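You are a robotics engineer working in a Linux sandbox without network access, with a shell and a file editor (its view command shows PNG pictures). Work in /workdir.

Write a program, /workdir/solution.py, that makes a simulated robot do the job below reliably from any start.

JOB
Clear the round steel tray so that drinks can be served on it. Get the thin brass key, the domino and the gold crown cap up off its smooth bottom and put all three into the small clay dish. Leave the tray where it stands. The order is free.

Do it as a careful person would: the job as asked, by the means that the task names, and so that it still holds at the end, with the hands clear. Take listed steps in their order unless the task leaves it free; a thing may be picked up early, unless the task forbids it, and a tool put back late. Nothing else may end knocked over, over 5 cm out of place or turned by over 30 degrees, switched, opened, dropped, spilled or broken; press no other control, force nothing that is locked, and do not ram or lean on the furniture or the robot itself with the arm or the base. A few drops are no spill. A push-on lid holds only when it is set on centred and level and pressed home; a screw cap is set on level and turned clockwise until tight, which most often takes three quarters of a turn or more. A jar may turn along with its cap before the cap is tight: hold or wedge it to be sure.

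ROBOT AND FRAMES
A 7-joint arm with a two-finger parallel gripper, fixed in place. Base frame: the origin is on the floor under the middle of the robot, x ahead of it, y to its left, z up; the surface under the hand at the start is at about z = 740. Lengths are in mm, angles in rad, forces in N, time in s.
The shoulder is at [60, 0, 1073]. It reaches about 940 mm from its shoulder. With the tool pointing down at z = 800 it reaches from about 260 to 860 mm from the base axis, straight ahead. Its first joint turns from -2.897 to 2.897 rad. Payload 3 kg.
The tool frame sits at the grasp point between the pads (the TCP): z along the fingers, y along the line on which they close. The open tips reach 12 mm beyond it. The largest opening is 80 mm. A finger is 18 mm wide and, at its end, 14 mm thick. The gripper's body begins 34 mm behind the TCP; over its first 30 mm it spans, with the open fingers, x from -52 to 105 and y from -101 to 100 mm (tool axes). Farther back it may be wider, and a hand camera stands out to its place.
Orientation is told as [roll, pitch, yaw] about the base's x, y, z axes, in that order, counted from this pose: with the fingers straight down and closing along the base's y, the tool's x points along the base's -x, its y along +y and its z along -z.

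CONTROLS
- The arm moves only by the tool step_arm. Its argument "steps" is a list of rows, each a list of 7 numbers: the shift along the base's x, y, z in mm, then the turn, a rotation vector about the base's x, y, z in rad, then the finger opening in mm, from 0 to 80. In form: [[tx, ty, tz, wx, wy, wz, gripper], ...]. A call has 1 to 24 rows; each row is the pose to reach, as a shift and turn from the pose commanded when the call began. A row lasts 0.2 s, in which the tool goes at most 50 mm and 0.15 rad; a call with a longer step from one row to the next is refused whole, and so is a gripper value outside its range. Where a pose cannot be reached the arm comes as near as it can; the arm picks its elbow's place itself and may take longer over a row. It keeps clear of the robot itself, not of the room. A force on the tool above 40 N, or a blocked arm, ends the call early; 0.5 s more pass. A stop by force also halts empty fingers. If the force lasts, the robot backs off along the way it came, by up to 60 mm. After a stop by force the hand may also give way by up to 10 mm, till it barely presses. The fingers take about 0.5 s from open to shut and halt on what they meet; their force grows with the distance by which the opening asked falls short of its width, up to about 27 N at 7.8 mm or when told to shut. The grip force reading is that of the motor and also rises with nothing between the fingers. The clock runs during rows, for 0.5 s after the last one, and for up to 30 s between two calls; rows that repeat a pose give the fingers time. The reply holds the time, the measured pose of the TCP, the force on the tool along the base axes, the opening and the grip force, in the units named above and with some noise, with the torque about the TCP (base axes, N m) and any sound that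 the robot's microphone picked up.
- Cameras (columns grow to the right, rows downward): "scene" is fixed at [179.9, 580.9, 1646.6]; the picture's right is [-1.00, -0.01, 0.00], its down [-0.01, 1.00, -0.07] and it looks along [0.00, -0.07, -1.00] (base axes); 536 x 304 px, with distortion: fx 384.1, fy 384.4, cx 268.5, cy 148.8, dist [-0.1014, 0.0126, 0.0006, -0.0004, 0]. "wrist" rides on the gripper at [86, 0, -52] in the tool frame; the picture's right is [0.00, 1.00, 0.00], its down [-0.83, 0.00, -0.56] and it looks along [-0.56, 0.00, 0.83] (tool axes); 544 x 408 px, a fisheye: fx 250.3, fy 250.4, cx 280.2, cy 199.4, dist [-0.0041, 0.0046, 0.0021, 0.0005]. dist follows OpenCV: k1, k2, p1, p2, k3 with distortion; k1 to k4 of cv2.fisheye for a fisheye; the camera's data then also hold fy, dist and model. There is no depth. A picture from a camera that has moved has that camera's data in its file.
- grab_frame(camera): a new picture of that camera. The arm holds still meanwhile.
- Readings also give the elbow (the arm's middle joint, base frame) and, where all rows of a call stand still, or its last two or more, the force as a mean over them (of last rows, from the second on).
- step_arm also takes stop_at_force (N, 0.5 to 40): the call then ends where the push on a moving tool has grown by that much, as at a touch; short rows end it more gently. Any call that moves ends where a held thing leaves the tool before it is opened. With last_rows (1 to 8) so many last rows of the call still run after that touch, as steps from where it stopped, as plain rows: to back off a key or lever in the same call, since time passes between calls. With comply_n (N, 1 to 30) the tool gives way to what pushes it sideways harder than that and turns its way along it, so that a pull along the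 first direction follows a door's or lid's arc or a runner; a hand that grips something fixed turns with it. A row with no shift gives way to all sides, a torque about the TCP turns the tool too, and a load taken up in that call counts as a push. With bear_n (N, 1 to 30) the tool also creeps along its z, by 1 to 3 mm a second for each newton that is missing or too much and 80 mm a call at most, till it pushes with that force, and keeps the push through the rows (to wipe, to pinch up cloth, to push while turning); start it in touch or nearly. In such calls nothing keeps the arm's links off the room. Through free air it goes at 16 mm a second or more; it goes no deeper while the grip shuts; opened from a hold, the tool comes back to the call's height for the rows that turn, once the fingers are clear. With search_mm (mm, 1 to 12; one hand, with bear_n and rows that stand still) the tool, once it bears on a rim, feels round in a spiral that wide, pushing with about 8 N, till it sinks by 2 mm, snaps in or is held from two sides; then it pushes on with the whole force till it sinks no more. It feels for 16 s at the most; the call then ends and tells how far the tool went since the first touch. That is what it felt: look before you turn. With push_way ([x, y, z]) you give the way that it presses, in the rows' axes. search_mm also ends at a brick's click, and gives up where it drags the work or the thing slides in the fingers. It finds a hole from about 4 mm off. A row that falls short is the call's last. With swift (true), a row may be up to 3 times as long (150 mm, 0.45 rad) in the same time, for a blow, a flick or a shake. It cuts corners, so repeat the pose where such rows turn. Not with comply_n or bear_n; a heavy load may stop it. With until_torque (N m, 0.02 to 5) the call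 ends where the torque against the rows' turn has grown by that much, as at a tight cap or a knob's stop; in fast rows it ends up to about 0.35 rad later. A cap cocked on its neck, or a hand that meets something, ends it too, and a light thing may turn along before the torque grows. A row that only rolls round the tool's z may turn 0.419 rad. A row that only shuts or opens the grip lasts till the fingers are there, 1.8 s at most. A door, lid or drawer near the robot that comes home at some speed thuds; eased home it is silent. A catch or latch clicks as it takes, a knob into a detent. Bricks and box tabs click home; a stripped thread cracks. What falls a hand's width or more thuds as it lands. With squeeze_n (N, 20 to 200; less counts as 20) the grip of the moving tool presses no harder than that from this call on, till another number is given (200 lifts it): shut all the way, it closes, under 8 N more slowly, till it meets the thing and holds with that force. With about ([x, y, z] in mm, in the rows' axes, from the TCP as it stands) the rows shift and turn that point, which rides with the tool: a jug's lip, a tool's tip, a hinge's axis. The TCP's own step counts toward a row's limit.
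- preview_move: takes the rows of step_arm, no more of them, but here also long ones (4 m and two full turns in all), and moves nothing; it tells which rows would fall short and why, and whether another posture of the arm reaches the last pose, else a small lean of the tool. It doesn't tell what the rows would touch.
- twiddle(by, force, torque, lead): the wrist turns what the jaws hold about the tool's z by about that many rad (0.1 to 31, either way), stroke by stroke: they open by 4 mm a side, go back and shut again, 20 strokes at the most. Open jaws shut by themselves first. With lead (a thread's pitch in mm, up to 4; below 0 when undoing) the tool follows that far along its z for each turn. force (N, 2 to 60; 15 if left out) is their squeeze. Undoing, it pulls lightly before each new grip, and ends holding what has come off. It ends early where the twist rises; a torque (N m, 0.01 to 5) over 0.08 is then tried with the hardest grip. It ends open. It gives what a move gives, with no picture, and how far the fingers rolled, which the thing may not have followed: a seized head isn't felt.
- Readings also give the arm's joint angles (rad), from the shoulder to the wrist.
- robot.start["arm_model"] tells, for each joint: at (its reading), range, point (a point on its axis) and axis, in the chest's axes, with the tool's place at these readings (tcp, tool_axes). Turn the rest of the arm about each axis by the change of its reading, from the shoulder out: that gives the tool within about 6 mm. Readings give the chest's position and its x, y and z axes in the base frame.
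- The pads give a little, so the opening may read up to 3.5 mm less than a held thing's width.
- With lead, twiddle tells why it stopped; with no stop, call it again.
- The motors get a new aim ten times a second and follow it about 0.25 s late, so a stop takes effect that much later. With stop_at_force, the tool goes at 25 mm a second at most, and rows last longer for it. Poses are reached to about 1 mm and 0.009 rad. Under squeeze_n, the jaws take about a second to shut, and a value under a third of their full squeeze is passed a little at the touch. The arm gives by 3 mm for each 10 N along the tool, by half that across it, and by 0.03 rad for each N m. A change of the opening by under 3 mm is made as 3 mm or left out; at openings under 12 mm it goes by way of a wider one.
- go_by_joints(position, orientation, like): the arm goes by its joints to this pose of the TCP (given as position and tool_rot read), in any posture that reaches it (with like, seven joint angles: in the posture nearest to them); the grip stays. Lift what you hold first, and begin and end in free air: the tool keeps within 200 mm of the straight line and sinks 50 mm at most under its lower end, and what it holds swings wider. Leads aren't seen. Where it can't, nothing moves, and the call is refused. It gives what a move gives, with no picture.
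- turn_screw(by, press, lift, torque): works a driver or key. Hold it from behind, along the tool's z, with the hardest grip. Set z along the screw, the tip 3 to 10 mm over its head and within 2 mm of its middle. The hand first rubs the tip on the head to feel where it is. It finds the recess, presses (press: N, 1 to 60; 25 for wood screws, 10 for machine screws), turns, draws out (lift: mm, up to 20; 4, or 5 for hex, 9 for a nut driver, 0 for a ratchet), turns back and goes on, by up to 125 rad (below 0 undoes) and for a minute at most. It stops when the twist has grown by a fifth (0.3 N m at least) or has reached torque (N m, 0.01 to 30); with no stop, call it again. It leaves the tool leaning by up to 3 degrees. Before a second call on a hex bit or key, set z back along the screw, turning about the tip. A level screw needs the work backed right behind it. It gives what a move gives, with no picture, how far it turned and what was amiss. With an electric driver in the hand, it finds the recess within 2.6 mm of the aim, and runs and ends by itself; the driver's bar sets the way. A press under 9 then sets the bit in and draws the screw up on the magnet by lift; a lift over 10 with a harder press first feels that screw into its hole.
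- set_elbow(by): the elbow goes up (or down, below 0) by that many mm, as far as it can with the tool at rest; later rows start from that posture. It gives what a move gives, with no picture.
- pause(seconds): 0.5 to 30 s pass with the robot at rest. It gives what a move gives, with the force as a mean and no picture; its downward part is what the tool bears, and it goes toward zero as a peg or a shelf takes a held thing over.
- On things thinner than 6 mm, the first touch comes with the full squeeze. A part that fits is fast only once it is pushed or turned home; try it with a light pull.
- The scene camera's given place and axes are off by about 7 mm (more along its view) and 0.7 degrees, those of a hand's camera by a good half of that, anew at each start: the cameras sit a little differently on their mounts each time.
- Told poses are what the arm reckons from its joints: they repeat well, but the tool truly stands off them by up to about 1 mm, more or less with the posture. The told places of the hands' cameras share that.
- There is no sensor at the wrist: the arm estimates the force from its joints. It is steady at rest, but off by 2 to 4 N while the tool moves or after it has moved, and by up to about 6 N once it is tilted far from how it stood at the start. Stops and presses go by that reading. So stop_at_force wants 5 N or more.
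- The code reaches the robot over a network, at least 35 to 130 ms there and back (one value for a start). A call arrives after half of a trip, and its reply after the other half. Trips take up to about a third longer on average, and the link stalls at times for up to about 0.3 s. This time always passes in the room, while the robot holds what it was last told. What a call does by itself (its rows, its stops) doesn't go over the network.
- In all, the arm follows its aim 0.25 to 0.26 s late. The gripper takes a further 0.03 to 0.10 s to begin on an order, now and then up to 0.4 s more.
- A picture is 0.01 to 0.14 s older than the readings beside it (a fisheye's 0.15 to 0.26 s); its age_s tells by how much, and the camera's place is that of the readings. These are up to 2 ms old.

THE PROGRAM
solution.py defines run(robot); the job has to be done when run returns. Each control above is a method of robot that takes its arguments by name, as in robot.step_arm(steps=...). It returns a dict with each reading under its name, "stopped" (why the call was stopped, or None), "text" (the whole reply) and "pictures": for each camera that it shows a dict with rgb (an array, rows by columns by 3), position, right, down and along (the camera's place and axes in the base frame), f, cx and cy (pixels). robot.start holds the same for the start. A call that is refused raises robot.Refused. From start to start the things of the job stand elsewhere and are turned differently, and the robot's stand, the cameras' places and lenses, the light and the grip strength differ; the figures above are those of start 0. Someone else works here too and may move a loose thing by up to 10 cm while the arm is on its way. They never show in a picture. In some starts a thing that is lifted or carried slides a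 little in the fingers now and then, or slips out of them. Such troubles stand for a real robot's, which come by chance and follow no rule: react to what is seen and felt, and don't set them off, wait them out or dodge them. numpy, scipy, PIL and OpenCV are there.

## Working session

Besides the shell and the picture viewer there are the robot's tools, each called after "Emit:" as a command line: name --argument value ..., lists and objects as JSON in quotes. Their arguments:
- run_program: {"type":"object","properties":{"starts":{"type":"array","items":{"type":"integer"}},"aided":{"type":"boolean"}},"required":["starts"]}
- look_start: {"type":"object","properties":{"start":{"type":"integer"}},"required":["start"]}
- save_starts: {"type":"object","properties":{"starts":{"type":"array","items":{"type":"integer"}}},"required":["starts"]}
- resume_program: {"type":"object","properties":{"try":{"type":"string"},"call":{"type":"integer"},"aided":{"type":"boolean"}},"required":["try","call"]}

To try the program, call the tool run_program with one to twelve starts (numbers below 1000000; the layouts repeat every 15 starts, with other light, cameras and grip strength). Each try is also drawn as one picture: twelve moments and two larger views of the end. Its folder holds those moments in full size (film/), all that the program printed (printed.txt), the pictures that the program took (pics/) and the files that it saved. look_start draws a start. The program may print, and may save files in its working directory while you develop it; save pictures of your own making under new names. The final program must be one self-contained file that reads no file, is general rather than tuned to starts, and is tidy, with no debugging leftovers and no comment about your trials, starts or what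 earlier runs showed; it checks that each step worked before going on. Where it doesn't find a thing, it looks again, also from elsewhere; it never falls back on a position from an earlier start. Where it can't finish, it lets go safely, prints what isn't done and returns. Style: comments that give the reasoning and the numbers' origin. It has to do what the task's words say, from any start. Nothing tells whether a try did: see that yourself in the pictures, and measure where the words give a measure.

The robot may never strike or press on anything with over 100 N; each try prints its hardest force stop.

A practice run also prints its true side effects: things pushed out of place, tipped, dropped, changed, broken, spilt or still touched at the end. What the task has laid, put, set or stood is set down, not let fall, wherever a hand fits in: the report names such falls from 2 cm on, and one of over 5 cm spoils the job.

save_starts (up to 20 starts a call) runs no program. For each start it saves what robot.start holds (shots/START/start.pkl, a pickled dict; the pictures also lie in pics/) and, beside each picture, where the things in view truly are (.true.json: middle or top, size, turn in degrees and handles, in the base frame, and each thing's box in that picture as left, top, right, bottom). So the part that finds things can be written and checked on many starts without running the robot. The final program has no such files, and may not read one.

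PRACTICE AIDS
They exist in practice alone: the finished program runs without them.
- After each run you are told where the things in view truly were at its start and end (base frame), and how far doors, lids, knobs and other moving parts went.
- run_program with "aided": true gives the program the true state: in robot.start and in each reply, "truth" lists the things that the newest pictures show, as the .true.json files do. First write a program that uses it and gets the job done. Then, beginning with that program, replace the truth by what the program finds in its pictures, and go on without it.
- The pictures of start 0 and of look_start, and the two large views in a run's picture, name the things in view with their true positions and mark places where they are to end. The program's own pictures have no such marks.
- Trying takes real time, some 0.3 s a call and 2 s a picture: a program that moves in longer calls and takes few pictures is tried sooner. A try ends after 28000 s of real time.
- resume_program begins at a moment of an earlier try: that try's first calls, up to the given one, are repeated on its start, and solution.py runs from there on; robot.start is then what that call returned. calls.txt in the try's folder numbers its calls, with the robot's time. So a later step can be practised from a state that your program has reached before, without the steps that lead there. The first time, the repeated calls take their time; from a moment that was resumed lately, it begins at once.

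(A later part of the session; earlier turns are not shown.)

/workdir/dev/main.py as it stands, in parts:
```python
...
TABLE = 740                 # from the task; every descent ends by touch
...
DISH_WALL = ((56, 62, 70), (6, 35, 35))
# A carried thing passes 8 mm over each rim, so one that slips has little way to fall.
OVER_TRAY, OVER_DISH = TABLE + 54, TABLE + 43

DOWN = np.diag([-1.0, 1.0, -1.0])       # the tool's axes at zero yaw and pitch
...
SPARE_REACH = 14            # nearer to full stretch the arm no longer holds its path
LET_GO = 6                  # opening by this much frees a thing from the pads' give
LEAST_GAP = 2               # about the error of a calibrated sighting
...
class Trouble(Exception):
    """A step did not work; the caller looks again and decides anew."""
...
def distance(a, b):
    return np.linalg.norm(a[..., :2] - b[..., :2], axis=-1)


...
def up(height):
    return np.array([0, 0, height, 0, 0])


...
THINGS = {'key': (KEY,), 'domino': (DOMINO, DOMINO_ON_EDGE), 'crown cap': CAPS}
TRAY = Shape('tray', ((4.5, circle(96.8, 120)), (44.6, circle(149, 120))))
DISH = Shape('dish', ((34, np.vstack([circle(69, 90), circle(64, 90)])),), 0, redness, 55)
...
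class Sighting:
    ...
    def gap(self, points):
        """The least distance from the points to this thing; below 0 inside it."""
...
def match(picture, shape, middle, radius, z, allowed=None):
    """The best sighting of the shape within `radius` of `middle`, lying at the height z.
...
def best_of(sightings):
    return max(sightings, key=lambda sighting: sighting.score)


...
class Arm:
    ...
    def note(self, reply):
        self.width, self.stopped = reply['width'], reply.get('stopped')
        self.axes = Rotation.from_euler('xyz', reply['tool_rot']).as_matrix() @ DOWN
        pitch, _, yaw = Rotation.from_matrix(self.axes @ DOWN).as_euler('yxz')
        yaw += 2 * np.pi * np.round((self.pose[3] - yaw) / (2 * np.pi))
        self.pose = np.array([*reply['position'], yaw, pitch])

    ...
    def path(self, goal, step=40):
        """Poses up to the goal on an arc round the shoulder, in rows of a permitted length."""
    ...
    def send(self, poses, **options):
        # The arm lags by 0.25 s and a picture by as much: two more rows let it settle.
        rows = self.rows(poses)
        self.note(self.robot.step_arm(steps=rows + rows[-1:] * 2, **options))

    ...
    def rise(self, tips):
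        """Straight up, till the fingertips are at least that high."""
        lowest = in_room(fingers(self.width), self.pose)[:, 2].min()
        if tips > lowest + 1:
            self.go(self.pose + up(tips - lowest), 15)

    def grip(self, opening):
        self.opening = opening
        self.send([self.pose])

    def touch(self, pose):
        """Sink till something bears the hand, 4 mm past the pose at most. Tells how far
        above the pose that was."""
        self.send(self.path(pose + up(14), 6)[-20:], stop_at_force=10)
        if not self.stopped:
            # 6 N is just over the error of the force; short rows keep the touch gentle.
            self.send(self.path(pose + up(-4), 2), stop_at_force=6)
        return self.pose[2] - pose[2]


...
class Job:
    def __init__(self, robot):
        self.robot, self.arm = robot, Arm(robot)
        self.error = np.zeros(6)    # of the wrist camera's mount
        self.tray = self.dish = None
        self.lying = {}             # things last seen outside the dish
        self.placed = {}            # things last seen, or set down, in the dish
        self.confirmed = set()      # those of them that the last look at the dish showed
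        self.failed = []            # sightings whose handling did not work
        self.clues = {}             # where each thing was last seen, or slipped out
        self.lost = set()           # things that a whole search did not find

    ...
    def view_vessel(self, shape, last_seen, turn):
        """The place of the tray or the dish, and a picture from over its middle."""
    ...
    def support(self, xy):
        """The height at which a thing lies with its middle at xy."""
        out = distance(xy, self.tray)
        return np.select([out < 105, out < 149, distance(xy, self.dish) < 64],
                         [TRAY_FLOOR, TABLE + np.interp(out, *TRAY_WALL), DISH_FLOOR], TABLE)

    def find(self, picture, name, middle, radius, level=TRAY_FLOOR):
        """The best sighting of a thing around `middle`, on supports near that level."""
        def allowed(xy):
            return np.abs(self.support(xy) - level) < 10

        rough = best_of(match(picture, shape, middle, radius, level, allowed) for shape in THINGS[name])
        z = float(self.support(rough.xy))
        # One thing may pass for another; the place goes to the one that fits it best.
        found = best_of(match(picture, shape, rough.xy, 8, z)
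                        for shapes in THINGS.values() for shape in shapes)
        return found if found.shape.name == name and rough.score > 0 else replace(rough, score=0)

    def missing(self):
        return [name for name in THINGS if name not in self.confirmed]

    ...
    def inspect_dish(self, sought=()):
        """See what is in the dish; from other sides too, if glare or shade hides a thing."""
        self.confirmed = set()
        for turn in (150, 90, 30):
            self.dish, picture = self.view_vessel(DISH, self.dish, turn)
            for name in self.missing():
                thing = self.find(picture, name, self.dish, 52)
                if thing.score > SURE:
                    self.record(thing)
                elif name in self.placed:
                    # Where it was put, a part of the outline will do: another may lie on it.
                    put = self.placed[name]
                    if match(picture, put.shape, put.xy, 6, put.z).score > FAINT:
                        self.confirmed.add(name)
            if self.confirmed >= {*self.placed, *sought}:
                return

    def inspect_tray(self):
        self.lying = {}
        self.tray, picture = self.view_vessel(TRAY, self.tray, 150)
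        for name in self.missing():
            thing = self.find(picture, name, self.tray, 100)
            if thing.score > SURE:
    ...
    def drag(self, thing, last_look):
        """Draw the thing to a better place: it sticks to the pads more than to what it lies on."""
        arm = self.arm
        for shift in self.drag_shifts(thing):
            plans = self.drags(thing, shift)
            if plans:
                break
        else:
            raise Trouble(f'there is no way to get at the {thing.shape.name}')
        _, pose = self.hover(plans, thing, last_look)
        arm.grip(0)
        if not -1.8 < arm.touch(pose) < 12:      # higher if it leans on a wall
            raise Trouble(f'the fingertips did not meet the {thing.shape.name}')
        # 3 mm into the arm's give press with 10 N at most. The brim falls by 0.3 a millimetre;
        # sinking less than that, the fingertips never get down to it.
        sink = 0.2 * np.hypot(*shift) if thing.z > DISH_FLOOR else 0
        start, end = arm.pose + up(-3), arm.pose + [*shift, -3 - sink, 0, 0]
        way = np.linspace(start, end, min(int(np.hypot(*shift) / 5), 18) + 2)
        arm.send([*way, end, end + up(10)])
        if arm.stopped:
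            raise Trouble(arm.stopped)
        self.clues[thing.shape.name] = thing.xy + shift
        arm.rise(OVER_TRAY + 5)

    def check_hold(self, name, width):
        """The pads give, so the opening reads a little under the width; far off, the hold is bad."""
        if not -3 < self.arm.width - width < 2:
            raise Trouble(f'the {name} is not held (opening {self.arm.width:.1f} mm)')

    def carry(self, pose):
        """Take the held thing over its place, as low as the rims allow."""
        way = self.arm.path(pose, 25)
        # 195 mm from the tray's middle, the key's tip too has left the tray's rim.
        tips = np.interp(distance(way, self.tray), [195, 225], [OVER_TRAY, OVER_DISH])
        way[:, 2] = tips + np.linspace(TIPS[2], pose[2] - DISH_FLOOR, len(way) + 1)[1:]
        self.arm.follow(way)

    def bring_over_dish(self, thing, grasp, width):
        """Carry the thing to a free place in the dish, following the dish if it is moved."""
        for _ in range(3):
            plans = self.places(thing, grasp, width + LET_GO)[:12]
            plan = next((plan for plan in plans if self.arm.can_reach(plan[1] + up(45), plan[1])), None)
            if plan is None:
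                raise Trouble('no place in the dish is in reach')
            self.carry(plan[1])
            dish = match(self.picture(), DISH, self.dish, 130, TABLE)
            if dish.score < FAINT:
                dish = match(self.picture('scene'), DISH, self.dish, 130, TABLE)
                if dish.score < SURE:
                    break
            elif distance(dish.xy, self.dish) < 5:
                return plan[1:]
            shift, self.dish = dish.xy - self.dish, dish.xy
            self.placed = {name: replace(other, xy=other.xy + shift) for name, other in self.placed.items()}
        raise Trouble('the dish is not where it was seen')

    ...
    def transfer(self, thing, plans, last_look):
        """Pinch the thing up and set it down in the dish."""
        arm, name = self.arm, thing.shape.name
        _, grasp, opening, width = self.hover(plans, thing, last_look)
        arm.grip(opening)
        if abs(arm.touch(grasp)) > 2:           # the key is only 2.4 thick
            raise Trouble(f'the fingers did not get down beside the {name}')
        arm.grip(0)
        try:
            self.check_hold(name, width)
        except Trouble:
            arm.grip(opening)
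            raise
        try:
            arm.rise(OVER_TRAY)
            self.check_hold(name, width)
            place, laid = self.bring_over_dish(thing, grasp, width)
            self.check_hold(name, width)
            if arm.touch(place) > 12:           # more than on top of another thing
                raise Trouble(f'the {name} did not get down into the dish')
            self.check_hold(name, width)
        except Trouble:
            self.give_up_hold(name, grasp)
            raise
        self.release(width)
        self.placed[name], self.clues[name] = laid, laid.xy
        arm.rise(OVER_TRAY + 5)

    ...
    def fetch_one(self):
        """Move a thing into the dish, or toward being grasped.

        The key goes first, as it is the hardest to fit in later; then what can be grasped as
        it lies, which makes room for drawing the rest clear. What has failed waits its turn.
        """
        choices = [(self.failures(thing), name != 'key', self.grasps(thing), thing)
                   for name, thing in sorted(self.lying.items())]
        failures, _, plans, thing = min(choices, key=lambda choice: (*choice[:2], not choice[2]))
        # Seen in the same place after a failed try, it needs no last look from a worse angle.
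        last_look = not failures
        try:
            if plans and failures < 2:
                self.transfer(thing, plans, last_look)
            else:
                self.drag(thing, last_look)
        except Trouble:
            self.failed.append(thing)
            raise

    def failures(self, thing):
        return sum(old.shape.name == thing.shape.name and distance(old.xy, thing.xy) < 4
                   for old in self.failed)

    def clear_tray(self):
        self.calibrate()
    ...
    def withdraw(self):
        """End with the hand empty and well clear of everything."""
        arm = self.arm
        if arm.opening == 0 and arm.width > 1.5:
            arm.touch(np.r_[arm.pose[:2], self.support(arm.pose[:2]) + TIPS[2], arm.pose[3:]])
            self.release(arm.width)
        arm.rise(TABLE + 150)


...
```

```bash
cd /workdir; cp dev/main.py dev/main_v14.py; python3 - <<'E'
p='dev/main.py'; s=open(p).read()
def rep(a,b):
    global s
    assert s.count(a)==1,(s.count(a),a); s=s.replace(a,b)
rep("""# A carried thing passes 8 mm over each rim, so one that slips has little way to fall.
OVER_TRAY, OVER_DISH = TABLE + 54, TABLE + 43
""","""# The fingertips pass 13 mm over each rim: room for a thing that has slid down in the grip
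# by its own thickness, while one that slips out falls less than 5 cm into the dish.
OVER_TRAY, OVER_DISH = TABLE + 59, TABLE + 48
""")
rep("""LET_GO = 6  ""","""# Shut this far past a thing's width, the jaws press with about 20 N, but cannot follow a
# sliding cap through and snap it onto its edge.
PINCH = 3
LET_GO = 6  """)
rep("""        self.width, self.stopped = reply['width'], reply.get('stopped')
""","""        self.width, self.stopped = reply['width'], reply.get('stopped')
        # The motor also strains when the empty fingers are shut on each other.
        self.holding = reply['grip_force'] > 8 and self.width > self.opening + 1
""")
rep("""        self.failed = []            # sightings whose handling did not work
""","""        self.tried = []             # sightings that the hand has gone for
""")
rep("""        z = float(self.support(rough.xy))
        # One thing may pass for another; the place goes to the one that fits it best.
        found = best_of(match(picture, shape, rough.xy, 8, z)
                        for shapes in THINGS.values() for shape in shapes)
        return found if found.shape.name == name and rough.score > 0 else replace(rough, score=0)
""","""        if rough.score <= 0:
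            return rough
        z = float(self.support(rough.xy))
        found = best_of(match(picture, shape, rough.xy, 8, z) for shape in THINGS[name])
        # A part of one thing may pass for another; the place goes to the one that fits best.
        rivals = (match(picture, shape, found.xy, 30, z)
                  for other, shapes in THINGS.items() if other != name for shape in shapes)
        if any(rival.score > found.score and rival.gap(np.array([[*found.xy, z]])) < 2 for rival in rivals):
            return replace(found, score=0)
        return found
""")
rep("""        \"\"\"See what is in the dish; from other sides too, if glare or shade hides a thing.\"\"\"
        self.confirmed = set()
        for turn in (150, 90, 30):
            self.dish, picture = self.view_vessel(DISH, self.dish, turn)
            for name in self.missing():
""","""        \"\"\"Look for what should be in the dish; from other sides too, if glare or shade hides it.\"\"\"
        expected, self.confirmed = {*self.placed, *sought}, set()
        for turn in (150, 90, 30):
            self.dish, picture = self.view_vessel(DISH, self.dish, turn)
            for name in expected - self.confirmed:
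""")
rep("""            if self.confirmed >= {*self.placed, *sought}:
                return

    def inspect_tray(self):
        self.lying = {}
        self.tray, picture = self.view_vessel(TRAY, self.tray, 150)
        for name in self.missing():
""","""            if self.confirmed >= expected:
                return

    def inspect_tray(self):
        \"\"\"Look for every thing, even those thought to be in the dish: the tray must end bare.\"\"\"
        self.lying = {}
        self.tray, picture = self.view_vessel(TRAY, self.tray, 150)
        for name in THINGS:
""")
rep("""        arm.send([*way, end, end + up(10)])
        if arm.stopped:
            raise Trouble(arm.stopped)
        self.clues[thing.shape.name] = thing.xy + shift
        arm.rise(OVER_TRAY + 5)
""","""        arm.send([*way, end, end + up(10)])     # the next look tells how far it came
        self.clues[thing.shape.name] = thing.xy + shift
        arm.rise(OVER_TRAY)
""")
rep("""        \"\"\"The pads give, so the opening reads a little under the width; far off, the hold is bad.\"\"\"
        if not -3 < self.arm.width - width < 2:
""","""        \"\"\"The fingers must press on something, and on nothing much wider than the thing.\"\"\"
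        if not self.arm.holding or self.arm.width > width + 2:
""")
rep("""            self.carry(plan[1])
""","""            self.carry(plan[1])
            self.check_hold(thing.shape.name, width)
""")
rep("""        arm.grip(0)
        try:
            self.check_hold(name, width)
        except""","""        arm.grip(width - PINCH)
        try:
            self.check_hold(name, width)
        except""")
rep("""            place, laid = self.bring_over_dish(thing, grasp, width)
            self.check_hold(name, width)
""","""            place, laid = self.bring_over_dish(thing, grasp, width)
""")
rep("""        arm.grip(0)
        if arm.width > 1.5:
""","""        arm.grip(arm.opening)
        if arm.holding:
""")
rep("""        try:
            if plans and failures < 2:
                self.transfer(thing, plans, last_look)
            else:
                self.drag(thing, last_look)
        except Trouble:
            self.failed.append(thing)
            raise

    def failures(self, thing):
        return sum(old.shape.name == thing.shape.name and distance(old.xy, thing.xy) < 4
                   for old in self.failed)
""","""        self.tried.append(thing)
        if plans and failures < 2:
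            self.transfer(thing, plans, last_look)
        else:
            self.drag(thing, last_look)

    def failures(self, thing):
        \"\"\"How often the hand has gone for the thing at the place where it still lies.\"\"\"
        return sum(old.shape.name == thing.shape.name and distance(old.xy, thing.xy) < 4
                   for old in self.tried)
""")
rep("if arm.opening == 0 and arm.width > 1.5:","if arm.holding:")
s=s.replace("OVER_TRAY + 5","OVER_TRAY")
open(p,'w').write(s)
E
cd dev; python3 t_run.py 014_start104 014_start101 | cut -c1-170; cd ..; cat dev/main.py dev/wrap.py > solution.py
```

```text
014_start104 [111.  757.8]
13 | tray | key [107.9 698.8] 44 s0.55 | dom [ 75.4 793.8] 45 s0.62 | cro [160.8 780.3] 0 s0.60
17 | dish | [382.9 601.7] | key [297.4 516.2] 294 s-0.00 | dom [304.  522.8] 114 s-0.00 | cro [312.4 531.2] 0 s0.00
21 | tray | key [107.7 699.4] 44 s0.54 | dom [ 75.  794.4] 45 s0.62 | cro [160.5 781.1] 0 s0.59
45 | dish | [382.8 601.5] | key [354.  587.7] 25 s0.56 | dom [350.2 597.6] 117 s0.00 | cro* [353.8 584.8] 0 s0.00
49 | tray | key [ 81.3 843. ] 344 s0.08 | dom [ 76.4 793.8] 45 s0.62 | cro [161.8 779.6] 0 s0.56
63 | tray | key [ 80.9 843.1] 338 s0.09 | dom [ 75.6 793.8] 45 s0.63 | cro [146.7 772.8] 0 s0.55
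92 | tray | key [ 68.4 841.5] 176 s0.00 | dom [ 86.1 799.2] 23 s0.59 | cro* [ 68.1 821. ] 0 s0.02
100 | dish | [472.8 323.4] | key [442.6 336.6] 351 s0.53 | dom* [456.4 331.8] 171 s0.00 | cro* [440.4 334.8] 0 s0.00
103 | dish | [472.9 322.7] | key [442.6 336.1] 350 s0.52 | dom* [458.3 332.2] 170 s0.00 | cro* [441.1 334.1] 0 s0.00
107 | dish | [472.7 322.7] | key [442.5 335.9] 350 s0.55 | dom* [459.  332.6] 164 s0.00 | cro* [440.9 334.1] 0 s0.00
135 | tray | key [ 67.3 781. ] 234 s0.00 | dom [ 86.4 799.2] 22 s0.60 | cro* [ 73.9 823.9] 0 s0.02
163 | dish | [473.1 323. ] | key [442.6 336.3] 350 s0.55 | dom* [457.1 331.9] 171 s0.00 | cro* [475.2 295. ] 0 s0.41
167 | tray | key [ 86.  845.6] 339 s0.08 | dom [ 86.1 799.5] 23 s0.57 | cro [ 49.  814.5] 0 s-0.00
014_start101 [ 57.  537.8]
13 | tray | key [ 54.2 479.3] 45 s0.55 | dom [ 21.5 574.1] 45 s0.63 | cro [107.  560.5] 0 s0.54
17 | dish | [407.6 310.2] | key [322.2 224.8] 294 s-0.00 | dom [328.3 230.9] 114 s-0.00 | cro [336.8 239.4] 0 s0.00
21 | tray | key [ 54.  479.5] 46 s0.53 | dom [ 21.2 574.6] 45 s0.62 | cro [106.9 561. ] 0 s0.55
45 | dish | [408.2 309.9] | key [374.9 307.3] 8 s0.55 | dom* [391.1 307.8] 4 s0.00 | cro [370.9 312.4] 0 s0.00
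49 | tray | key [ 62.4 621.4] 158 s0.07 | dom [ 21.6 574.2] 45 s0.62 | cro [107.4 560.6] 0 s0.59
70 | tray | key [115.8 544.7] 174 s0.00 | dom [ 21.5 574.4] 45 s0.62 | cro* [117.2 545.9] 0 s0.53
95 | dish | [408. 310.] | key [375.  307.5] 6 s0.56 | dom* [391.  311.9] 171 s0.00 | cro* [422.8 288. ] 0 s0.44
98 | tray | key [ 55.7 623.6] 162 s0.06 | dom [ 20.8 575.2] 45 s0.62 | cro [ -6.4 587.7] 0 s0.16
123 | dish | [407.9 309.6] | key [374.9 307.2] 6 s0.56 | dom [420.2 339.6] 66 s0.59 | cro* [422.8 287.7] 0 s0.44
127 | tray | key [ 60.9 623.8] 9 s0.09 | dom* [ 28.2 467.5] 154 s0.05 | cro [-15.2 570.4] 0 s0.00
```

Emit:
run_program --starts '[102,104,101]'

```text
start 102: the program ran to its end; ended at 189 s after 122 calls; force stops 0; side effects: none; picture: runs/018_start102/film.png
truly, at the start (base frame, mm): domino middle [121.0, 818.0, 749.0], turned 45.0 degrees; small clay dish middle [227.0, 513.0, 757.0], turned -147.0 degrees; crown cap middle [206.0, 805.0, 748.0], turned 45.0 degrees; door key middle [164.0, 733.0, 745.0], turned 45.0 degrees
truly, at the end (base frame, mm): domino middle [255.0, 503.0, 751.0], turned -24.0 degrees; small clay dish middle [227.0, 513.0, 757.0], turned -147.0 degrees; crown cap middle [225.0, 541.0, 750.0], turned -83.0 degrees; door key middle [213.0, 503.0, 747.0], turned 33.0 degrees; round tray middle [157.0, 783.0, 763.0], turned 45.0 degrees
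 12 cal [-1.2 -0.1 -4.6] [ 0.5 -0.1 -0.3]
 18 dish [228.9 514.7]: 
 20 tray [158.  783.4]: key [154.6 724.4] 48 z744 s0.56; dom [122.  819.2] 45 z744 s0.65; cro [207.5 805.6] 0 z744 s0.58
 26   grasp key [154.6 724.4 756. ] turn 145 pitch 0 cost 7.8
 32   touch 0.7 w 31.6
 39   place [202.5 494.9 758. ] turn 143 pitch 0 rel [-26.4 -19.8]
 44   touch 0.8 w 22.2
 50 dish [229.2 514.4]: key [201.6 496.1] 32 z746 s0.59
 53 tray [158.6 783.4]: dom [122.2 819.5] 45 z744 s0.63; cro [207.9 806.3] 0 z744 s0.62
 59   drag cro [211.  809.4 766.4] turn 145 pitch 20 cost 1.8
 66   touch 0.7 w 0.0
 72 tray [158.6 783.4]: dom [122.4 819.3] 45 z744 s0.64; cro [185.8 767.9] 0 z744 s0.60
 78   grasp cro [185.8 767.9 756. ] turn 144 pitch 0 cost -0.3
 84   touch 1.0 w 47.2
 92   place [226.  541.2 758. ] turn 24 pitch 0 rel [-3.2 26.8]
 96   touch 0.8 w 32.8
106 dish [228.9 514.4]: key [201.6 495.9] 33 z746 s0.60; cro* [226.5 542.6] 0 z746 s0.53
111 tray [158.6 783.4]: dom [122.3 819.3] 45 z744 s0.64
116   drag dom [125.  822.6 768.4] turn 145 pitch 20 cost 1.8
123   touch 1.0 w 0.0
129 tray [158.6 783.4]: dom [112.3 784.4] 46 z744 s0.53
135   drag dom [112.3 784.4 766. ] turn 145 pitch 0 cost 0.1
141   touch 1.1 w 0.0
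147 tray [158.  783.4]: dom [102.9 769.7] 46 z744 s0.41
152   grasp dom [102.9 769.7 756. ] turn 140 pitch 0 cost -0.9
159   touch 1.2 w 35.9
166   place [256.5 502.6 758. ] turn 88 pitch 0 rel [ 27.6 -11.8]
171   touch 1.0 w 21.4
178 dish [229.2 514.4]: key [201.8 496.1] 36 z746 s0.58; cro [226.2 542.7] 0 z746 s0.52; dom [256.3 504.1] 156 z746 s0.54
183 tray [158.6 784. ]: 
Done: the key, the domino and the crown cap lie in the dish.

start 104: the program ran to its end; ended at 172 s after 108 calls; force stops 1, the hardest at 40 N; side effects: none; picture: runs/018_start104/film.png
truly, at the start (base frame, mm): domino middle [75.0, 793.0, 749.0], turned 45.0 degrees; small clay dish middle [381.0, 602.0, 757.0], turned 170.0 degrees; crown cap middle [160.0, 780.0, 748.0], turned 45.0 degrees; door key middle [118.0, 709.0, 745.0], turned 45.0 degrees; round tray middle [110.0, 758.0, 763.0], turned 45.0 degrees
truly, at the end (base frame, mm): domino middle [383.0, 633.0, 751.0], turned -93.0 degrees; small clay dish middle [381.0, 602.0, 757.0], turned 170.0 degrees; crown cap middle [405.0, 587.0, 750.0], turned -49.0 degrees; door key middle [366.0, 594.0, 747.0], turned 27.0 degrees; round tray middle [109.0, 759.0, 763.0], turned 45.0 degrees
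 12 cal [-4.7  4.5  3. ] [ 0.3 -0.1 -0. ]
 16 dish [382.6 601.7]: 
 19 tray [110.3 758.6]: key [107.3 699.2] 44 z744 s0.56; dom [ 74.6 794.2] 45 z744 s0.63; cro [160.3 780.5] 0 z744 s0.59
 25   grasp key [107.3 699.2 756. ] turn 137 pitch 0 cost 11.9
 32   touch 0.0 w 31.5
 39   place [353.2 586.8 758. ] turn 143 pitch 0 rel [-29.5 -14.9]
 44   touch 0.2 w 22.1
 50 dish [382.9 601.4]: key [353.9 587.1] 26 z746 s0.56
 53 tray [110.9 759.2]: dom [ 75.5 794.6] 45 z744 s0.63; cro [160.7 780.6] 0 z744 s0.55
 59   drag cro [160.7 780.6 764. ] turn 145 pitch 0 cost 0.6
 66   touch -0.4 w 0.0
 72 tray [110.3 759.2]: dom [ 74.9 794.9] 45 z744 s0.62; cro [145.7 772.7] 0 z744 s0.57
 77   grasp cro [145.7 772.7 756. ] turn 156 pitch 0 cost -0.2
 84   touch 0.0 w 46.9
 92   place [405.5 586.6 758. ] turn 87 pitch 0 rel [ 22.6 -14.8]
 96   touch 0.3 w 32.2
104 dish [382.6 601.7]: key [353.8 587.6] 26 z746 s0.59; cro [405.7 588. ] 0 z746 s0.40
108 tray [110.3 759.2]: dom [ 75.1 794.6] 45 z744 s0.63
114   drag dom [ 79.1 800.1 767.4] turn 145 pitch 10 cost 1.0
120   touch -0.2 w 0.0
126 tray [109.6 759.2]: dom [ 61.  770.9] 45 z744 s0.58
131   grasp dom [ 61.  770.9 756. ] turn 135 pitch 0 cost -2.2
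138 STOP stopped in row 10: the force on the tool passed its limit at 40 N (the readings are from after the stop); the commanded  [ 61.1 770.7 756. ] F[-0.2, 0.8, 1.1]
138   touch 0.0 w 36.1
146   place [384.3 631.6 758. ] turn 24 pitch 0 rel [ 1.7 30. ]
151   touch 0.3 w 21.4
161 dish [382.9 601.7]: key [353.9 587.7] 29 z746 s0.54; cro [406.2 587.7] 0 z746 s0.40; dom [383.9 633.7] 87 z746 s0.58
166 tray [110.3 759.2]: 
Done: the key, the domino and the crown cap lie in the dish.

start 101: the program ran to its end; ended at 145 s after 87 calls; force stops 0; side effects: none; picture: runs/018_start101/film.png
truly, at the start (base frame, mm): domino middle [22.0, 573.0, 749.0], turned 45.0 degrees; small clay dish middle [406.0, 309.0, 757.0], turned 166.0 degrees; crown cap middle [108.0, 560.0, 748.0], turned 45.0 degrees; door key middle [65.0, 489.0, 745.0], turned 45.0 degrees; round tray middle [57.0, 538.0, 763.0], turned 45.0 degrees
truly, at the end (base frame, mm): domino middle [420.0, 338.0, 751.0], turned -113.0 degrees; small clay dish middle [406.0, 309.0, 757.0], turned 166.0 degrees; crown cap middle [424.0, 286.0, 750.0], turned -67.0 degrees; door key middle [389.0, 308.0, 747.0], turned 6.0 degrees; round tray middle [57.0, 540.0, 763.0], turned 45.0 degrees
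 12 cal [ 2.8 -0.1 -2.5] [ 0.1  0.  -0.1]
 18 dish [407.9 309.9]: 
 21 tray [ 57.1 538.3]: key [ 54.  479.6] 46 z744 s0.54; dom [ 21.3 574.7] 45 z744 s0.63; cro [107.2 561.1] 0 z744 s0.56
 27   grasp key [ 54.  479.6 756. ] turn 136 pitch 0 cost 8.0
 34   touch 0.2 w 31.7
 42   place [375.1 306.  758. ] turn 143 pitch 0 rel [-32.8  -3.8]
 47   touch 0.6 w 22.1
 53 dish [407.9 309.6]: key [374.4 307.4] 8 z746 s0.59
 58 tray [ 56.5 540.5]: dom [ 20.9 576. ] 45 z744 s0.61; cro [106.4 561.8] 0 z744 s0.57
 64   grasp cro [106.4 561.8 756. ] turn 140 pitch 0 cost -0.1
 70   touch 0.4 w 46.9
 78   place [424.  287.9 758. ] turn 88 pitch 0 rel [ 16.1 -21.7]
 83   touch 2.4 w 31.7
 91 dish [407.6 309.9]: key [374.5 307.4] 8 z746 s0.56; cro [422.  288.7] 0 z746 s0.38
 96 tray [ 57.1 540.5]: dom [ 20.8 576.2] 45 z744 s0.62
102   grasp dom [ 20.8 576.2 756. ] turn 131 pitch 0 cost -2.1
109   touch 0.5 w 36.1
118   place [419.5 337.4 758. ] turn 24 pitch 0 rel [11.9 27.6]
123   touch 3.1 w 21.4
134 dish [407.9 309.6]: key [374.7 307.4] 8 z746 s0.56; cro* [421.9 286.5] 0 z746 s0.39; dom [419.7 339. ] 66 z746 s0.58
140 tray [ 57.1 539.9]: 
Done: the key, the domino and the crown cap lie in the dish.
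```

```bash
cd /workdir; python3 - <<'E'
p='dev/main.py'; s=open(p).read()
def rep(a,b):
    global s
    assert s.count(a)==1,(s.count(a),a); s=s.replace(a,b)
rep("""            # 6 N is just over the error of the force; short rows keep the touch gentle.
            self.send(self.path(pose + up(-4), 2), stop_at_force=6)
""","""            # 6 N is just over the error of the force; the rows are shortest where the touch is due.
            heights = (*range(12, 3, -2), *range(3, -5, -1))
            self.send([pose + up(height) for height in heights], stop_at_force=6)
""")
open(p,'w').write(s)
E
sed -i "s/^SEQ=.*/SEQ=[('crown cap',3)]*14/" dev/exp2.py; cat dev/main.py dev/exp2.py > solution.py
```

```text
(no output)
```

Emit:
run_program --starts '[101,104,103]' --aided true

```text
start 101: the program ran to its end; ended at 532 s after 309 calls; force stops 0; side effects: none; picture: runs/019_start101/film.png
truly, at the start (base frame, mm): domino middle [22.0, 573.0, 749.0], turned 45.0 degrees; small clay dish middle [406.0, 309.0, 757.0], turned 166.0 degrees; crown cap middle [108.0, 560.0, 748.0], turned 45.0 degrees; door key middle [65.0, 489.0, 745.0], turned 45.0 degrees; round tray middle [57.0, 538.0, 763.0], turned 45.0 degrees
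truly, at the end (base frame, mm): domino middle [17.0, 577.0, 749.0], turned 45.0 degrees; small clay dish middle [406.0, 309.0, 757.0], turned 166.0 degrees; crown cap middle [78.0, 535.0, 748.0], turned 46.0 degrees; door key middle [59.0, 492.0, 745.0], turned 43.0 degrees; round tray middle [48.0, 543.0, 763.0], turned 45.0 degrees
cro -3 | shut w29.9 g0 low-1 tilt0 | mv w29.9 g0 low-55 tilt0 | mv w29.9 g0 low-54 tilt0 | end w39.1 g0 low0 tilt0
cro -3 | shut w32.9 g17 low-0 tilt0 | mv w32.2 g21 low-1 tilt2 | mv w32.2 g21 low-1 tilt2 | end w39.1 g0 low0 tilt0
cro -3 | shut w32.2 g17 low-0 tilt1 | mv w32.2 g17 low-1 tilt1 | mv w32.2 g17 low-1 tilt0 | end w39.3 g0 low0 tilt0
cro -3 | shut w32.2 g18 low-0 tilt0 | mv w31.7 g21 low-4 tilt9 | mv w31.7 g21 low-4 tilt9 | end w38.6 g0 low0 tilt0
cro -3 | shut w32.2 g17 low-1 tilt1 | mv w32.2 g17 low-1 tilt1 | mv w32.2 g17 low-1 tilt1 | end w39.1 g0 low0 tilt0
cro -3 | shut w32.2 g17 low-0 tilt0 | mv w32.2 g17 low-1 tilt1 | mv w32.2 g17 low-1 tilt1 | end w39.3 g0 low0 tilt0
cro -3 | shut w32.2 g17 low-0 tilt0 | mv w31.7 g20 low-3 tilt7 | mv w31.7 g21 low-3 tilt6 | end w38.9 g0 low0 tilt0
cro -3 | shut w32.2 g17 low-0 tilt1 | mv w32.2 g17 low-1 tilt1 | mv w32.2 g17 low-0 tilt1 | end w39.1 g0 low0 tilt0
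cro -3 | shut w32.2 g17 low-0 tilt0 | mv w32.2 g17 low-1 tilt0 | mv w32.2 g17 low-0 tilt0 | end w38.4 g0 low0 tilt0
cro -3 | shut w32.2 g18 low-0 tilt1 | mv w32.2 g17 low-1 tilt1 | mv w32.2 g17 low-1 tilt0 | end w39.1 g0 low0 tilt0
cro -3 | shut w32.2 g17 low-1 tilt0 | mv w32.2 g17 low-0 tilt0 | mv w32.2 g17 low-1 tilt0 | end w38.4 g0 low0 tilt0
cro -3 | shut w32.2 g17 low-1 tilt1 | mv w32.2 g18 low-0 tilt1 | mv w32.2 g17 low-0 tilt1 | end w39.1 g0 low0 tilt0
cro -3 | shut w32.2 g17 low-1 tilt1 | mv w32.2 g17 low-1 tilt1 | mv w32.2 g17 low-1 tilt1 | end w39.1 g0 low0 tilt0
cro -3 | shut w32.2 g17 low-0 tilt1 | mv w32.2 g16 low-0 tilt1 | mv w32.2 g17 low-1 tilt1 | end w39.1 g0 low0 tilt0

start 104: the program ran to its end; ended at 536 s after 319 calls; force stops 0; side effects: none; picture: runs/019_start104/film.png
truly, at the start (base frame, mm): domino middle [75.0, 793.0, 749.0], turned 45.0 degrees; small clay dish middle [381.0, 602.0, 757.0], turned 170.0 degrees; crown cap middle [160.0, 780.0, 748.0], turned 45.0 degrees; door key middle [118.0, 709.0, 745.0], turned 45.0 degrees; round tray middle [110.0, 758.0, 763.0], turned 45.0 degrees
truly, at the end (base frame, mm): domino middle [73.0, 795.0, 749.0], turned 45.0 degrees; small clay dish middle [381.0, 602.0, 757.0], turned 170.0 degrees; crown cap middle [151.0, 770.0, 748.0], turned 47.0 degrees; door key middle [116.0, 711.0, 745.0], turned 45.0 degrees; round tray middle [106.0, 761.0, 763.0], turned 46.0 degrees
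cro -3 | shut w32.4 g18 low-0 tilt0 | mv w32.4 g17 low0 tilt0 | mv w31.7 g20 low-4 tilt7 | end w38.9 g0 low0 tilt0
cro -3 | shut w32.2 g17 low-0 tilt0 | mv w31.7 g19 low-2 tilt7 | mv w31.7 g19 low-2 tilt7 | end w38.9 g0 low0 tilt0
cro -3 | shut w32.2 g17 low0 tilt0 | mv w31.7 g21 low-4 tilt7 | mv w31.7 g21 low-4 tilt7 | end w38.6 g0 low0 tilt0
cro -3 | shut w32.2 g17 low-0 tilt1 | mv w32.2 g18 low0 tilt1 | mv w31.7 g19 low-3 tilt7 | end w38.6 g0 low0 tilt0
cro -3 | shut w32.2 g18 low-0 tilt0 | mv w32.2 g18 low-0 tilt0 | mv w32.2 g18 low0 tilt1 | end w39.1 g0 low0 tilt0
cro -3 | shut w32.2 g18 low-0 tilt0 | mv w32.2 g17 low0 tilt0 | mv w32.2 g18 low-0 tilt0 | end w39.1 g0 low0 tilt0
cro -3 | shut w32.2 g18 low-0 tilt0 | mv w32.2 g18 low-0 tilt0 | mv w30.6 g18 low-7 tilt14 | end w38.6 g0 low0 tilt0
cro -3 | shut w32.2 g18 low-0 tilt0 | mv w32.2 g18 low-1 tilt0 | mv w32.2 g17 low-1 tilt0 | end w39.1 g0 low0 tilt0
cro -3 | shut w32.2 g17 low-0 tilt0 | mv w31.5 g21 low-6 tilt11 | mv w31.5 g21 low-6 tilt12 | end w39.3 g0 low0 tilt0
cro -3 | shut w32.2 g18 low-0 tilt0 | mv w30.6 g20 low-6 tilt15 | mv w30.6 g19 low-6 tilt14 | end w38.6 g0 low0 tilt0
cro -3 | shut w32.2 g18 low-0 tilt0 | mv w32.2 g18 low-0 tilt0 | mv w32.2 g18 low-1 tilt0 | end w39.1 g0 low0 tilt0
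cro -3 | shut w32.2 g18 low-0 tilt0 | mv w32.2 g18 low-0 tilt0 | mv w32.2 g18 low0 tilt0 | end w39.1 g0 low0 tilt0
cro -3 | shut w32.2 g18 low-0 tilt0 | mv w32.2 g18 low-0 tilt0 | mv w32.2 g18 low-0 tilt0 | end w39.1 g0 low0 tilt0
cro -3 | shut w32.2 g18 low-0 tilt0 | mv w31.7 g21 low-4 tilt8 | mv w31.7 g21 low-4 tilt8 | end w38.6 g0 low0 tilt0

start 103: the program ran to its end; ended at 590 s after 319 calls; force stops 0; side effects: none; picture: runs/019_start103/film.png
truly, at the start (base frame, mm): domino middle [310.0, 791.0, 749.0], turned 45.0 degrees; small clay dish middle [565.0, 596.0, 757.0], turned 28.0 degrees; crown cap middle [396.0, 778.0, 748.0], turned 45.0 degrees; door key middle [353.0, 707.0, 745.0], turned 45.0 degrees
truly, at the end (base frame, mm): domino middle [312.0, 797.0, 749.0], turned 44.0 degrees; small clay dish middle [565.0, 596.0, 757.0], turned 28.0 degrees; crown cap middle [321.0, 742.0, 748.0], turned 48.0 degrees; door key middle [355.0, 713.0, 745.0], turned 41.0 degrees; round tray middle [350.0, 768.0, 763.0], turned 44.0 degrees
cro -3 | shut w32.3 g18 low0 tilt1 | mv w32.3 g18 low0 tilt0 | mv w32.3 g18 low-0 tilt1 | end w39.5 g0 low0 tilt0
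cro -3 | shut w32.3 g18 low0 tilt0 | mv w32.3 g18 low0 tilt0 | mv w32.3 g18 low0 tilt1 | end w39.5 g0 low0 tilt0
cro -3 | shut w32.3 g18 low0 tilt0 | mv w32.3 g18 low-0 tilt0 | mv w32.3 g18 low-0 tilt0 | end w39.5 g0 low0 tilt0
cro -3 | shut w32.3 g19 low0 tilt0 | mv w32.3 g18 low-0 tilt0 | mv w32.3 g18 low0 tilt0 | end w39.5 g0 low0 tilt0
cro -3 | shut w32.3 g17 low0 tilt0 | mv w32.3 g18 low0 tilt0 | mv w32.3 g18 low0 tilt0 | end w39.5 g0 low0 tilt0
cro -3 | shut w32.3 g18 low0 tilt0 | mv w32.3 g18 low0 tilt0 | mv w32.3 g17 low0 tilt0 | end w39.5 g0 low0 tilt0
cro -3 | shut w32.3 g18 low0 tilt0 | mv w32.3 g18 low0 tilt0 | mv w32.3 g18 low0 tilt1 | end w39.3 g0 low0 tilt0
cro -3 | shut w32.3 g18 low0 tilt0 | mv w32.3 g18 low-0 tilt0 | mv w32.3 g18 low-0 tilt1 | end w39.3 g0 low0 tilt0
cro -3 | shut w32.3 g18 low0 tilt0 | mv w32.3 g18 low0 tilt0 | mv w32.3 g18 low-0 tilt0 | end w39.3 g0 low0 tilt0
cro -3 | shut w32.3 g18 low0 tilt0 | mv w32.3 g18 low-0 tilt0 | mv w32.3 g18 low1 tilt0 | end w39.3 g0 low0 tilt0
cro -3 | shut w32.3 g18 low0 tilt0 | mv w32.3 g17 low0 tilt1 | mv w32.3 g18 low0 tilt0 | end w39.3 g0 low0 tilt0
cro -3 | shut w32.3 g17 low0 tilt0 | mv w32.3 g18 low0 tilt0 | mv w32.3 g18 low0 tilt0 | end w39.3 g0 low0 tilt0
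cro -3 | shut w32.3 g18 low0 tilt0 | mv w32.3 g18 low1 tilt0 | mv w32.3 g18 low0 tilt0 | end w39.3 g0 low0 tilt0
cro -3 | shut w32.3 g18 low0 tilt0 | mv w32.3 g18 low0 tilt0 | mv w32.3 g18 low0 tilt0 | end w39.3 g0 low0 tilt0
```

```bash
cd /workdir; python3 - <<'E'
p='dev/main.py'; s=open(p).read()
def rep(a,b):
    global s
    assert s.count(a)==1,(s.count(a),a); s=s.replace(a,b)
rep("""        # The motor also strains when the empty fingers are shut on each other.
        self.holding = reply['grip_force'] > 8 and self.width > self.opening + 1
""","""        # A pinch reads about 20 N, free fingers nothing; but so do fingers shut on each other.
        self.holding = reply['grip_force'] > 8 and self.width > 1.5
""")
rep("but so do fingers shut on each other.","shut on each other they press as well.")
rep("A pinch reads about 20 N, free fingers nothing; shut","A pinch reads about 20 N and free fingers nothing, but shut")
open(p,'w').write(s)
E
grep -n "A pinch reads" dev/main.py
cat >> dev/wrap.py <<'E'
_print=print; _buf=[]
def print(*a):
    m=' '.join(map(str,a)); _buf.append(m)
_run=run
def run(robot):
    try: _run(robot)
    finally:
        open('log.txt','w').write('\n'.join(_buf)+'\n')
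        _print('\n'.join(l[:150] for l in _buf if not l[:3].strip().isdigit() or any(k in l for k in ('STOP','TEXT','UNSEEN','search'))))
E
cat dev/main.py dev/wrap.py > solution.py
```

```text
431:        # A pinch reads about 20 N and free fingers nothing, but shut on each other they press as well.
```

Emit:
run_program --starts '[200,201,202,203,204,205,206,207,208,209,210,211]'

```text
start 200: the program ran to its end; ended at 146 s after 87 calls; force stops 0; side effects: none; picture: runs/020_start200/film.png
truly, at the start (base frame, mm): domino middle [112.0, 663.0, 749.0], turned 45.0 degrees; small clay dish middle [457.0, 437.0, 757.0], turned 25.0 degrees; crown cap middle [197.0, 650.0, 748.0], turned 45.0 degrees; door key middle [154.0, 579.0, 745.0], turned 45.0 degrees; round tray middle [147.0, 628.0, 763.0], turned 45.0 degrees
truly, at the end (base frame, mm): domino middle [463.0, 466.0, 751.0], turned -107.0 degrees; small clay dish middle [457.0, 437.0, 757.0], turned 25.0 degrees; crown cap middle [473.0, 417.0, 750.0], turned -48.0 degrees; door key middle [435.0, 433.0, 747.0], turned 13.0 degrees; round tray middle [148.0, 628.0, 763.0], turned 45.0 degrees
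Done: the key, the domino and the crown cap lie in the dish.

start 201: the program ran to its end; ended at 139 s after 86 calls; force stops 0; side effects: none; picture: runs/020_start201/film.png
truly, at the start (base frame, mm): domino middle [49.0, 600.0, 749.0], turned 45.0 degrees; small clay dish middle [257.0, 364.0, 757.0], turned -3.0 degrees; crown cap middle [134.0, 587.0, 748.0], turned 45.0 degrees; door key middle [92.0, 516.0, 745.0], turned 45.0 degrees
truly, at the end (base frame, mm): domino middle [258.0, 394.0, 751.0], turned -94.0 degrees; small clay dish middle [257.0, 364.0, 757.0], turned -3.0 degrees; crown cap middle [277.0, 348.0, 750.0], turned -34.0 degrees; door key middle [239.0, 355.0, 747.0], turned 26.0 degrees; round tray middle [85.0, 565.0, 763.0], turned 45.0 degrees
Done: the key, the domino and the crown cap lie in the dish.

start 202: the program ran to its end; ended at 141 s after 86 calls; force stops 0; side effects: none; picture: runs/020_start202/film.png
truly, at the start (base frame, mm): domino middle [83.0, 634.0, 749.0], turned 45.0 degrees; small clay dish middle [357.0, 429.0, 757.0], turned -63.0 degrees; crown cap middle [168.0, 621.0, 748.0], turned 45.0 degrees; door key middle [125.0, 550.0, 745.0], turned 45.0 degrees
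truly, at the end (base frame, mm): domino middle [361.0, 461.0, 751.0], turned -100.0 degrees; small clay dish middle [357.0, 429.0, 757.0], turned -63.0 degrees; crown cap middle [377.0, 415.0, 750.0], turned -40.0 degrees; door key middle [337.0, 425.0, 747.0], turned 22.0 degrees; round tray middle [117.0, 600.0, 763.0], turned 45.0 degrees
Done: the key, the domino and the crown cap lie in the dish.

start 203: the program ran to its end; ended at 148 s after 91 calls; force stops 0; side effects: none; picture: runs/020_start203/film.png
truly, at the start (base frame, mm): domino middle [86.0, 782.0, 749.0], turned 45.0 degrees; small clay dish middle [510.0, 491.0, 757.0], turned -42.0 degrees; crown cap middle [172.0, 768.0, 748.0], turned 45.0 degrees; door key middle [129.0, 697.0, 745.0], turned 45.0 degrees
truly, at the end (base frame, mm): domino middle [517.0, 522.0, 751.0], turned -107.0 degrees; small clay dish middle [510.0, 491.0, 757.0], turned -42.0 degrees; crown cap middle [527.0, 473.0, 750.0], turned -41.0 degrees; door key middle [490.0, 489.0, 747.0], turned 13.0 degrees; round tray middle [122.0, 747.0, 763.0], turned 45.0 degrees
Done: the key, the domino and the crown cap lie in the dish.

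start 204: the program ran to its end; ended at 180 s after 111 calls; force stops 0; side effects: none; picture: runs/020_start204/film.png
truly, at the start (base frame, mm): domino middle [161.0, 783.0, 749.0], turned 45.0 degrees; small clay dish middle [262.0, 343.0, 757.0], turned -111.0 degrees; crown cap middle [247.0, 770.0, 748.0], turned 45.0 degrees; door key middle [204.0, 699.0, 745.0], turned 45.0 degrees; round tray middle [197.0, 748.0, 763.0], turned 45.0 degrees
truly, at the end (base frame, mm): domino middle [266.0, 376.0, 751.0], turned -96.0 degrees; small clay dish middle [262.0, 343.0, 757.0], turned -111.0 degrees; crown cap middle [286.0, 329.0, 750.0], turned -34.0 degrees; round tray middle [197.0, 748.0, 763.0], turned 45.0 degrees
Done: the key, the domino and the crown cap lie in the dish.

start 205: the program ran to its end; ended at 181 s after 109 calls; force stops 0; side effects: none; picture: runs/020_start205/film.png
truly, at the start (base frame, mm): domino middle [210.0, 832.0, 749.0], turned 45.0 degrees; small clay dish middle [480.0, 474.0, 757.0], turned 16.0 degrees; crown cap middle [296.0, 819.0, 748.0], turned 45.0 degrees; door key middle [253.0, 748.0, 745.0], turned 45.0 degrees
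truly, at the end (base frame, mm): domino middle [487.0, 502.0, 751.0], turned -106.0 degrees; small clay dish middle [480.0, 474.0, 757.0], turned 16.0 degrees; crown cap middle [497.0, 454.0, 750.0], turned 44.0 degrees; door key middle [459.0, 470.0, 747.0], turned 12.0 degrees; round tray middle [246.0, 797.0, 763.0], turned 45.0 degrees
Done: the key, the domino and the crown cap lie in the dish.

start 206: the program ran to its end; ended at 166 s after 100 calls; force stops 0; side effects: none; picture: runs/020_start206/film.png
truly, at the start (base frame, mm): domino middle [22.0, 573.0, 749.0], turned 45.0 degrees; small clay dish middle [406.0, 309.0, 757.0], turned 166.0 degrees; crown cap middle [108.0, 560.0, 748.0], turned 45.0 degrees; door key middle [65.0, 489.0, 745.0], turned 45.0 degrees; round tray middle [57.0, 538.0, 763.0], turned 45.0 degrees
truly, at the end (base frame, mm): domino middle [420.0, 336.0, 751.0], turned -113.0 degrees; small clay dish middle [406.0, 309.0, 757.0], turned 166.0 degrees; crown cap middle [425.0, 285.0, 750.0], turned -66.0 degrees; door key middle [389.0, 306.0, 747.0], turned 6.0 degrees; round tray middle [53.0, 543.0, 763.0], turned 46.0 degrees
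Looking again: the crown cap is not held (opening 29.7 mm).
Done: the key, the domino and the crown cap lie in the dish.

start 207: the program ran to its end; ended at 194 s after 122 calls; force stops 0; side effects: none; picture: runs/020_start207/film.png
truly, at the start (base frame, mm): domino middle [121.0, 818.0, 749.0], turned 45.0 degrees; small clay dish middle [227.0, 513.0, 757.0], turned -147.0 degrees; crown cap middle [207.0, 805.0, 748.0], turned 45.0 degrees; door key middle [164.0, 733.0, 745.0], turned 45.0 degrees
truly, at the end (base frame, mm): domino middle [224.0, 543.0, 751.0], turned -83.0 degrees; small clay dish middle [227.0, 513.0, 757.0], turned -147.0 degrees; crown cap middle [255.0, 503.0, 750.0], turned -22.0 degrees; door key middle [214.0, 504.0, 747.0], turned 39.0 degrees; round tray middle [155.0, 784.0, 763.0], turned 45.0 degrees
Done: the key, the domino and the crown cap lie in the dish.

start 208: the program ran to its end; ended at 158 s after 102 calls; force stops 1, the hardest at 40 N; side effects: none; picture: runs/020_start208/film.png
truly, at the start (base frame, mm): domino middle [311.0, 791.0, 749.0], turned 45.0 degrees; small clay dish middle [565.0, 596.0, 757.0], turned 28.0 degrees; crown cap middle [396.0, 778.0, 748.0], turned 45.0 degrees; door key middle [353.0, 707.0, 745.0], turned 45.0 degrees
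truly, at the end (base frame, mm): domino middle [566.0, 620.0, 751.0], turned 29.0 degrees; small clay dish middle [565.0, 596.0, 757.0], turned 28.0 degrees; crown cap middle [583.0, 575.0, 750.0], turned -54.0 degrees; door key middle [546.0, 592.0, 747.0], turned 15.0 degrees; round tray middle [346.0, 756.0, 763.0], turned 45.0 degrees
 42 STOP stopped in row 12: the force on the tool passed its limit at 40 N (the readings are from after the stop); the commanded  [532.3 588.1 758.6] 
Looking again: the crown cap is not where it was seen.
Done: the key, the domino and the crown cap lie in the dish.

start 209: the program ran to its end; ended at 211 s after 134 calls; force stops 0; side effects: none; picture: runs/020_start209/film.png
truly, at the start (base frame, mm): domino middle [75.0, 793.0, 749.0], turned 45.0 degrees; small clay dish middle [381.0, 602.0, 757.0], turned 170.0 degrees; crown cap middle [160.0, 780.0, 748.0], turned 45.0 degrees; door key middle [118.0, 709.0, 745.0], turned 45.0 degrees; round tray middle [110.0, 758.0, 763.0], turned 45.0 degrees
truly, at the end (base frame, mm): domino middle [385.0, 631.0, 751.0], turned -94.0 degrees; small clay dish middle [381.0, 602.0, 757.0], turned 170.0 degrees; crown cap middle [404.0, 586.0, 750.0], turned -48.0 degrees; door key middle [366.0, 593.0, 747.0], turned 27.0 degrees; round tray middle [110.0, 758.0, 763.0], turned 45.0 degrees
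Looking again: the key is not held (opening 19.1 mm).
Done: the key, the domino and the crown cap lie in the dish.

start 210: the program ran to its end; ended at 158 s after 97 calls; force stops 0; side effects: none; picture: runs/020_start210/film.png
truly, at the start (base frame, mm): domino middle [167.0, 701.0, 749.0], turned 45.0 degrees; small clay dish middle [318.0, 429.0, 757.0], turned -106.0 degrees; crown cap middle [252.0, 688.0, 748.0], turned 45.0 degrees; door key middle [209.0, 617.0, 745.0], turned 45.0 degrees
truly, at the end (base frame, mm): domino middle [322.0, 460.0, 751.0], turned -96.0 degrees; small clay dish middle [318.0, 429.0, 757.0], turned -106.0 degrees; crown cap middle [341.0, 416.0, 750.0], turned -36.0 degrees; door key middle [300.0, 422.0, 747.0], turned 25.0 degrees; round tray middle [202.0, 667.0, 763.0], turned 45.0 degrees
Done: the key, the domino and the crown cap lie in the dish.

start 211: the program ran to its end; ended at 145 s after 87 calls; force stops 0; side effects: none; picture: runs/020_start211/film.png
truly, at the start (base frame, mm): domino middle [43.0, 665.0, 749.0], turned 45.0 degrees; small clay dish middle [449.0, 396.0, 757.0], turned -158.0 degrees; crown cap middle [129.0, 652.0, 748.0], turned 45.0 degrees; door key middle [86.0, 581.0, 745.0], turned 45.0 degrees; round tray middle [79.0, 630.0, 763.0], turned 45.0 degrees
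truly, at the end (base frame, mm): domino middle [460.0, 424.0, 751.0], turned -109.0 degrees; small clay dish middle [449.0, 396.0, 757.0], turned -158.0 degrees; crown cap middle [468.0, 376.0, 750.0], turned -51.0 degrees; door key middle [432.0, 393.0, 747.0], turned 10.0 degrees; round tray middle [77.0, 632.0, 763.0], turned 45.0 degrees
Done: the key, the domino and the crown cap lie in the dish.
```

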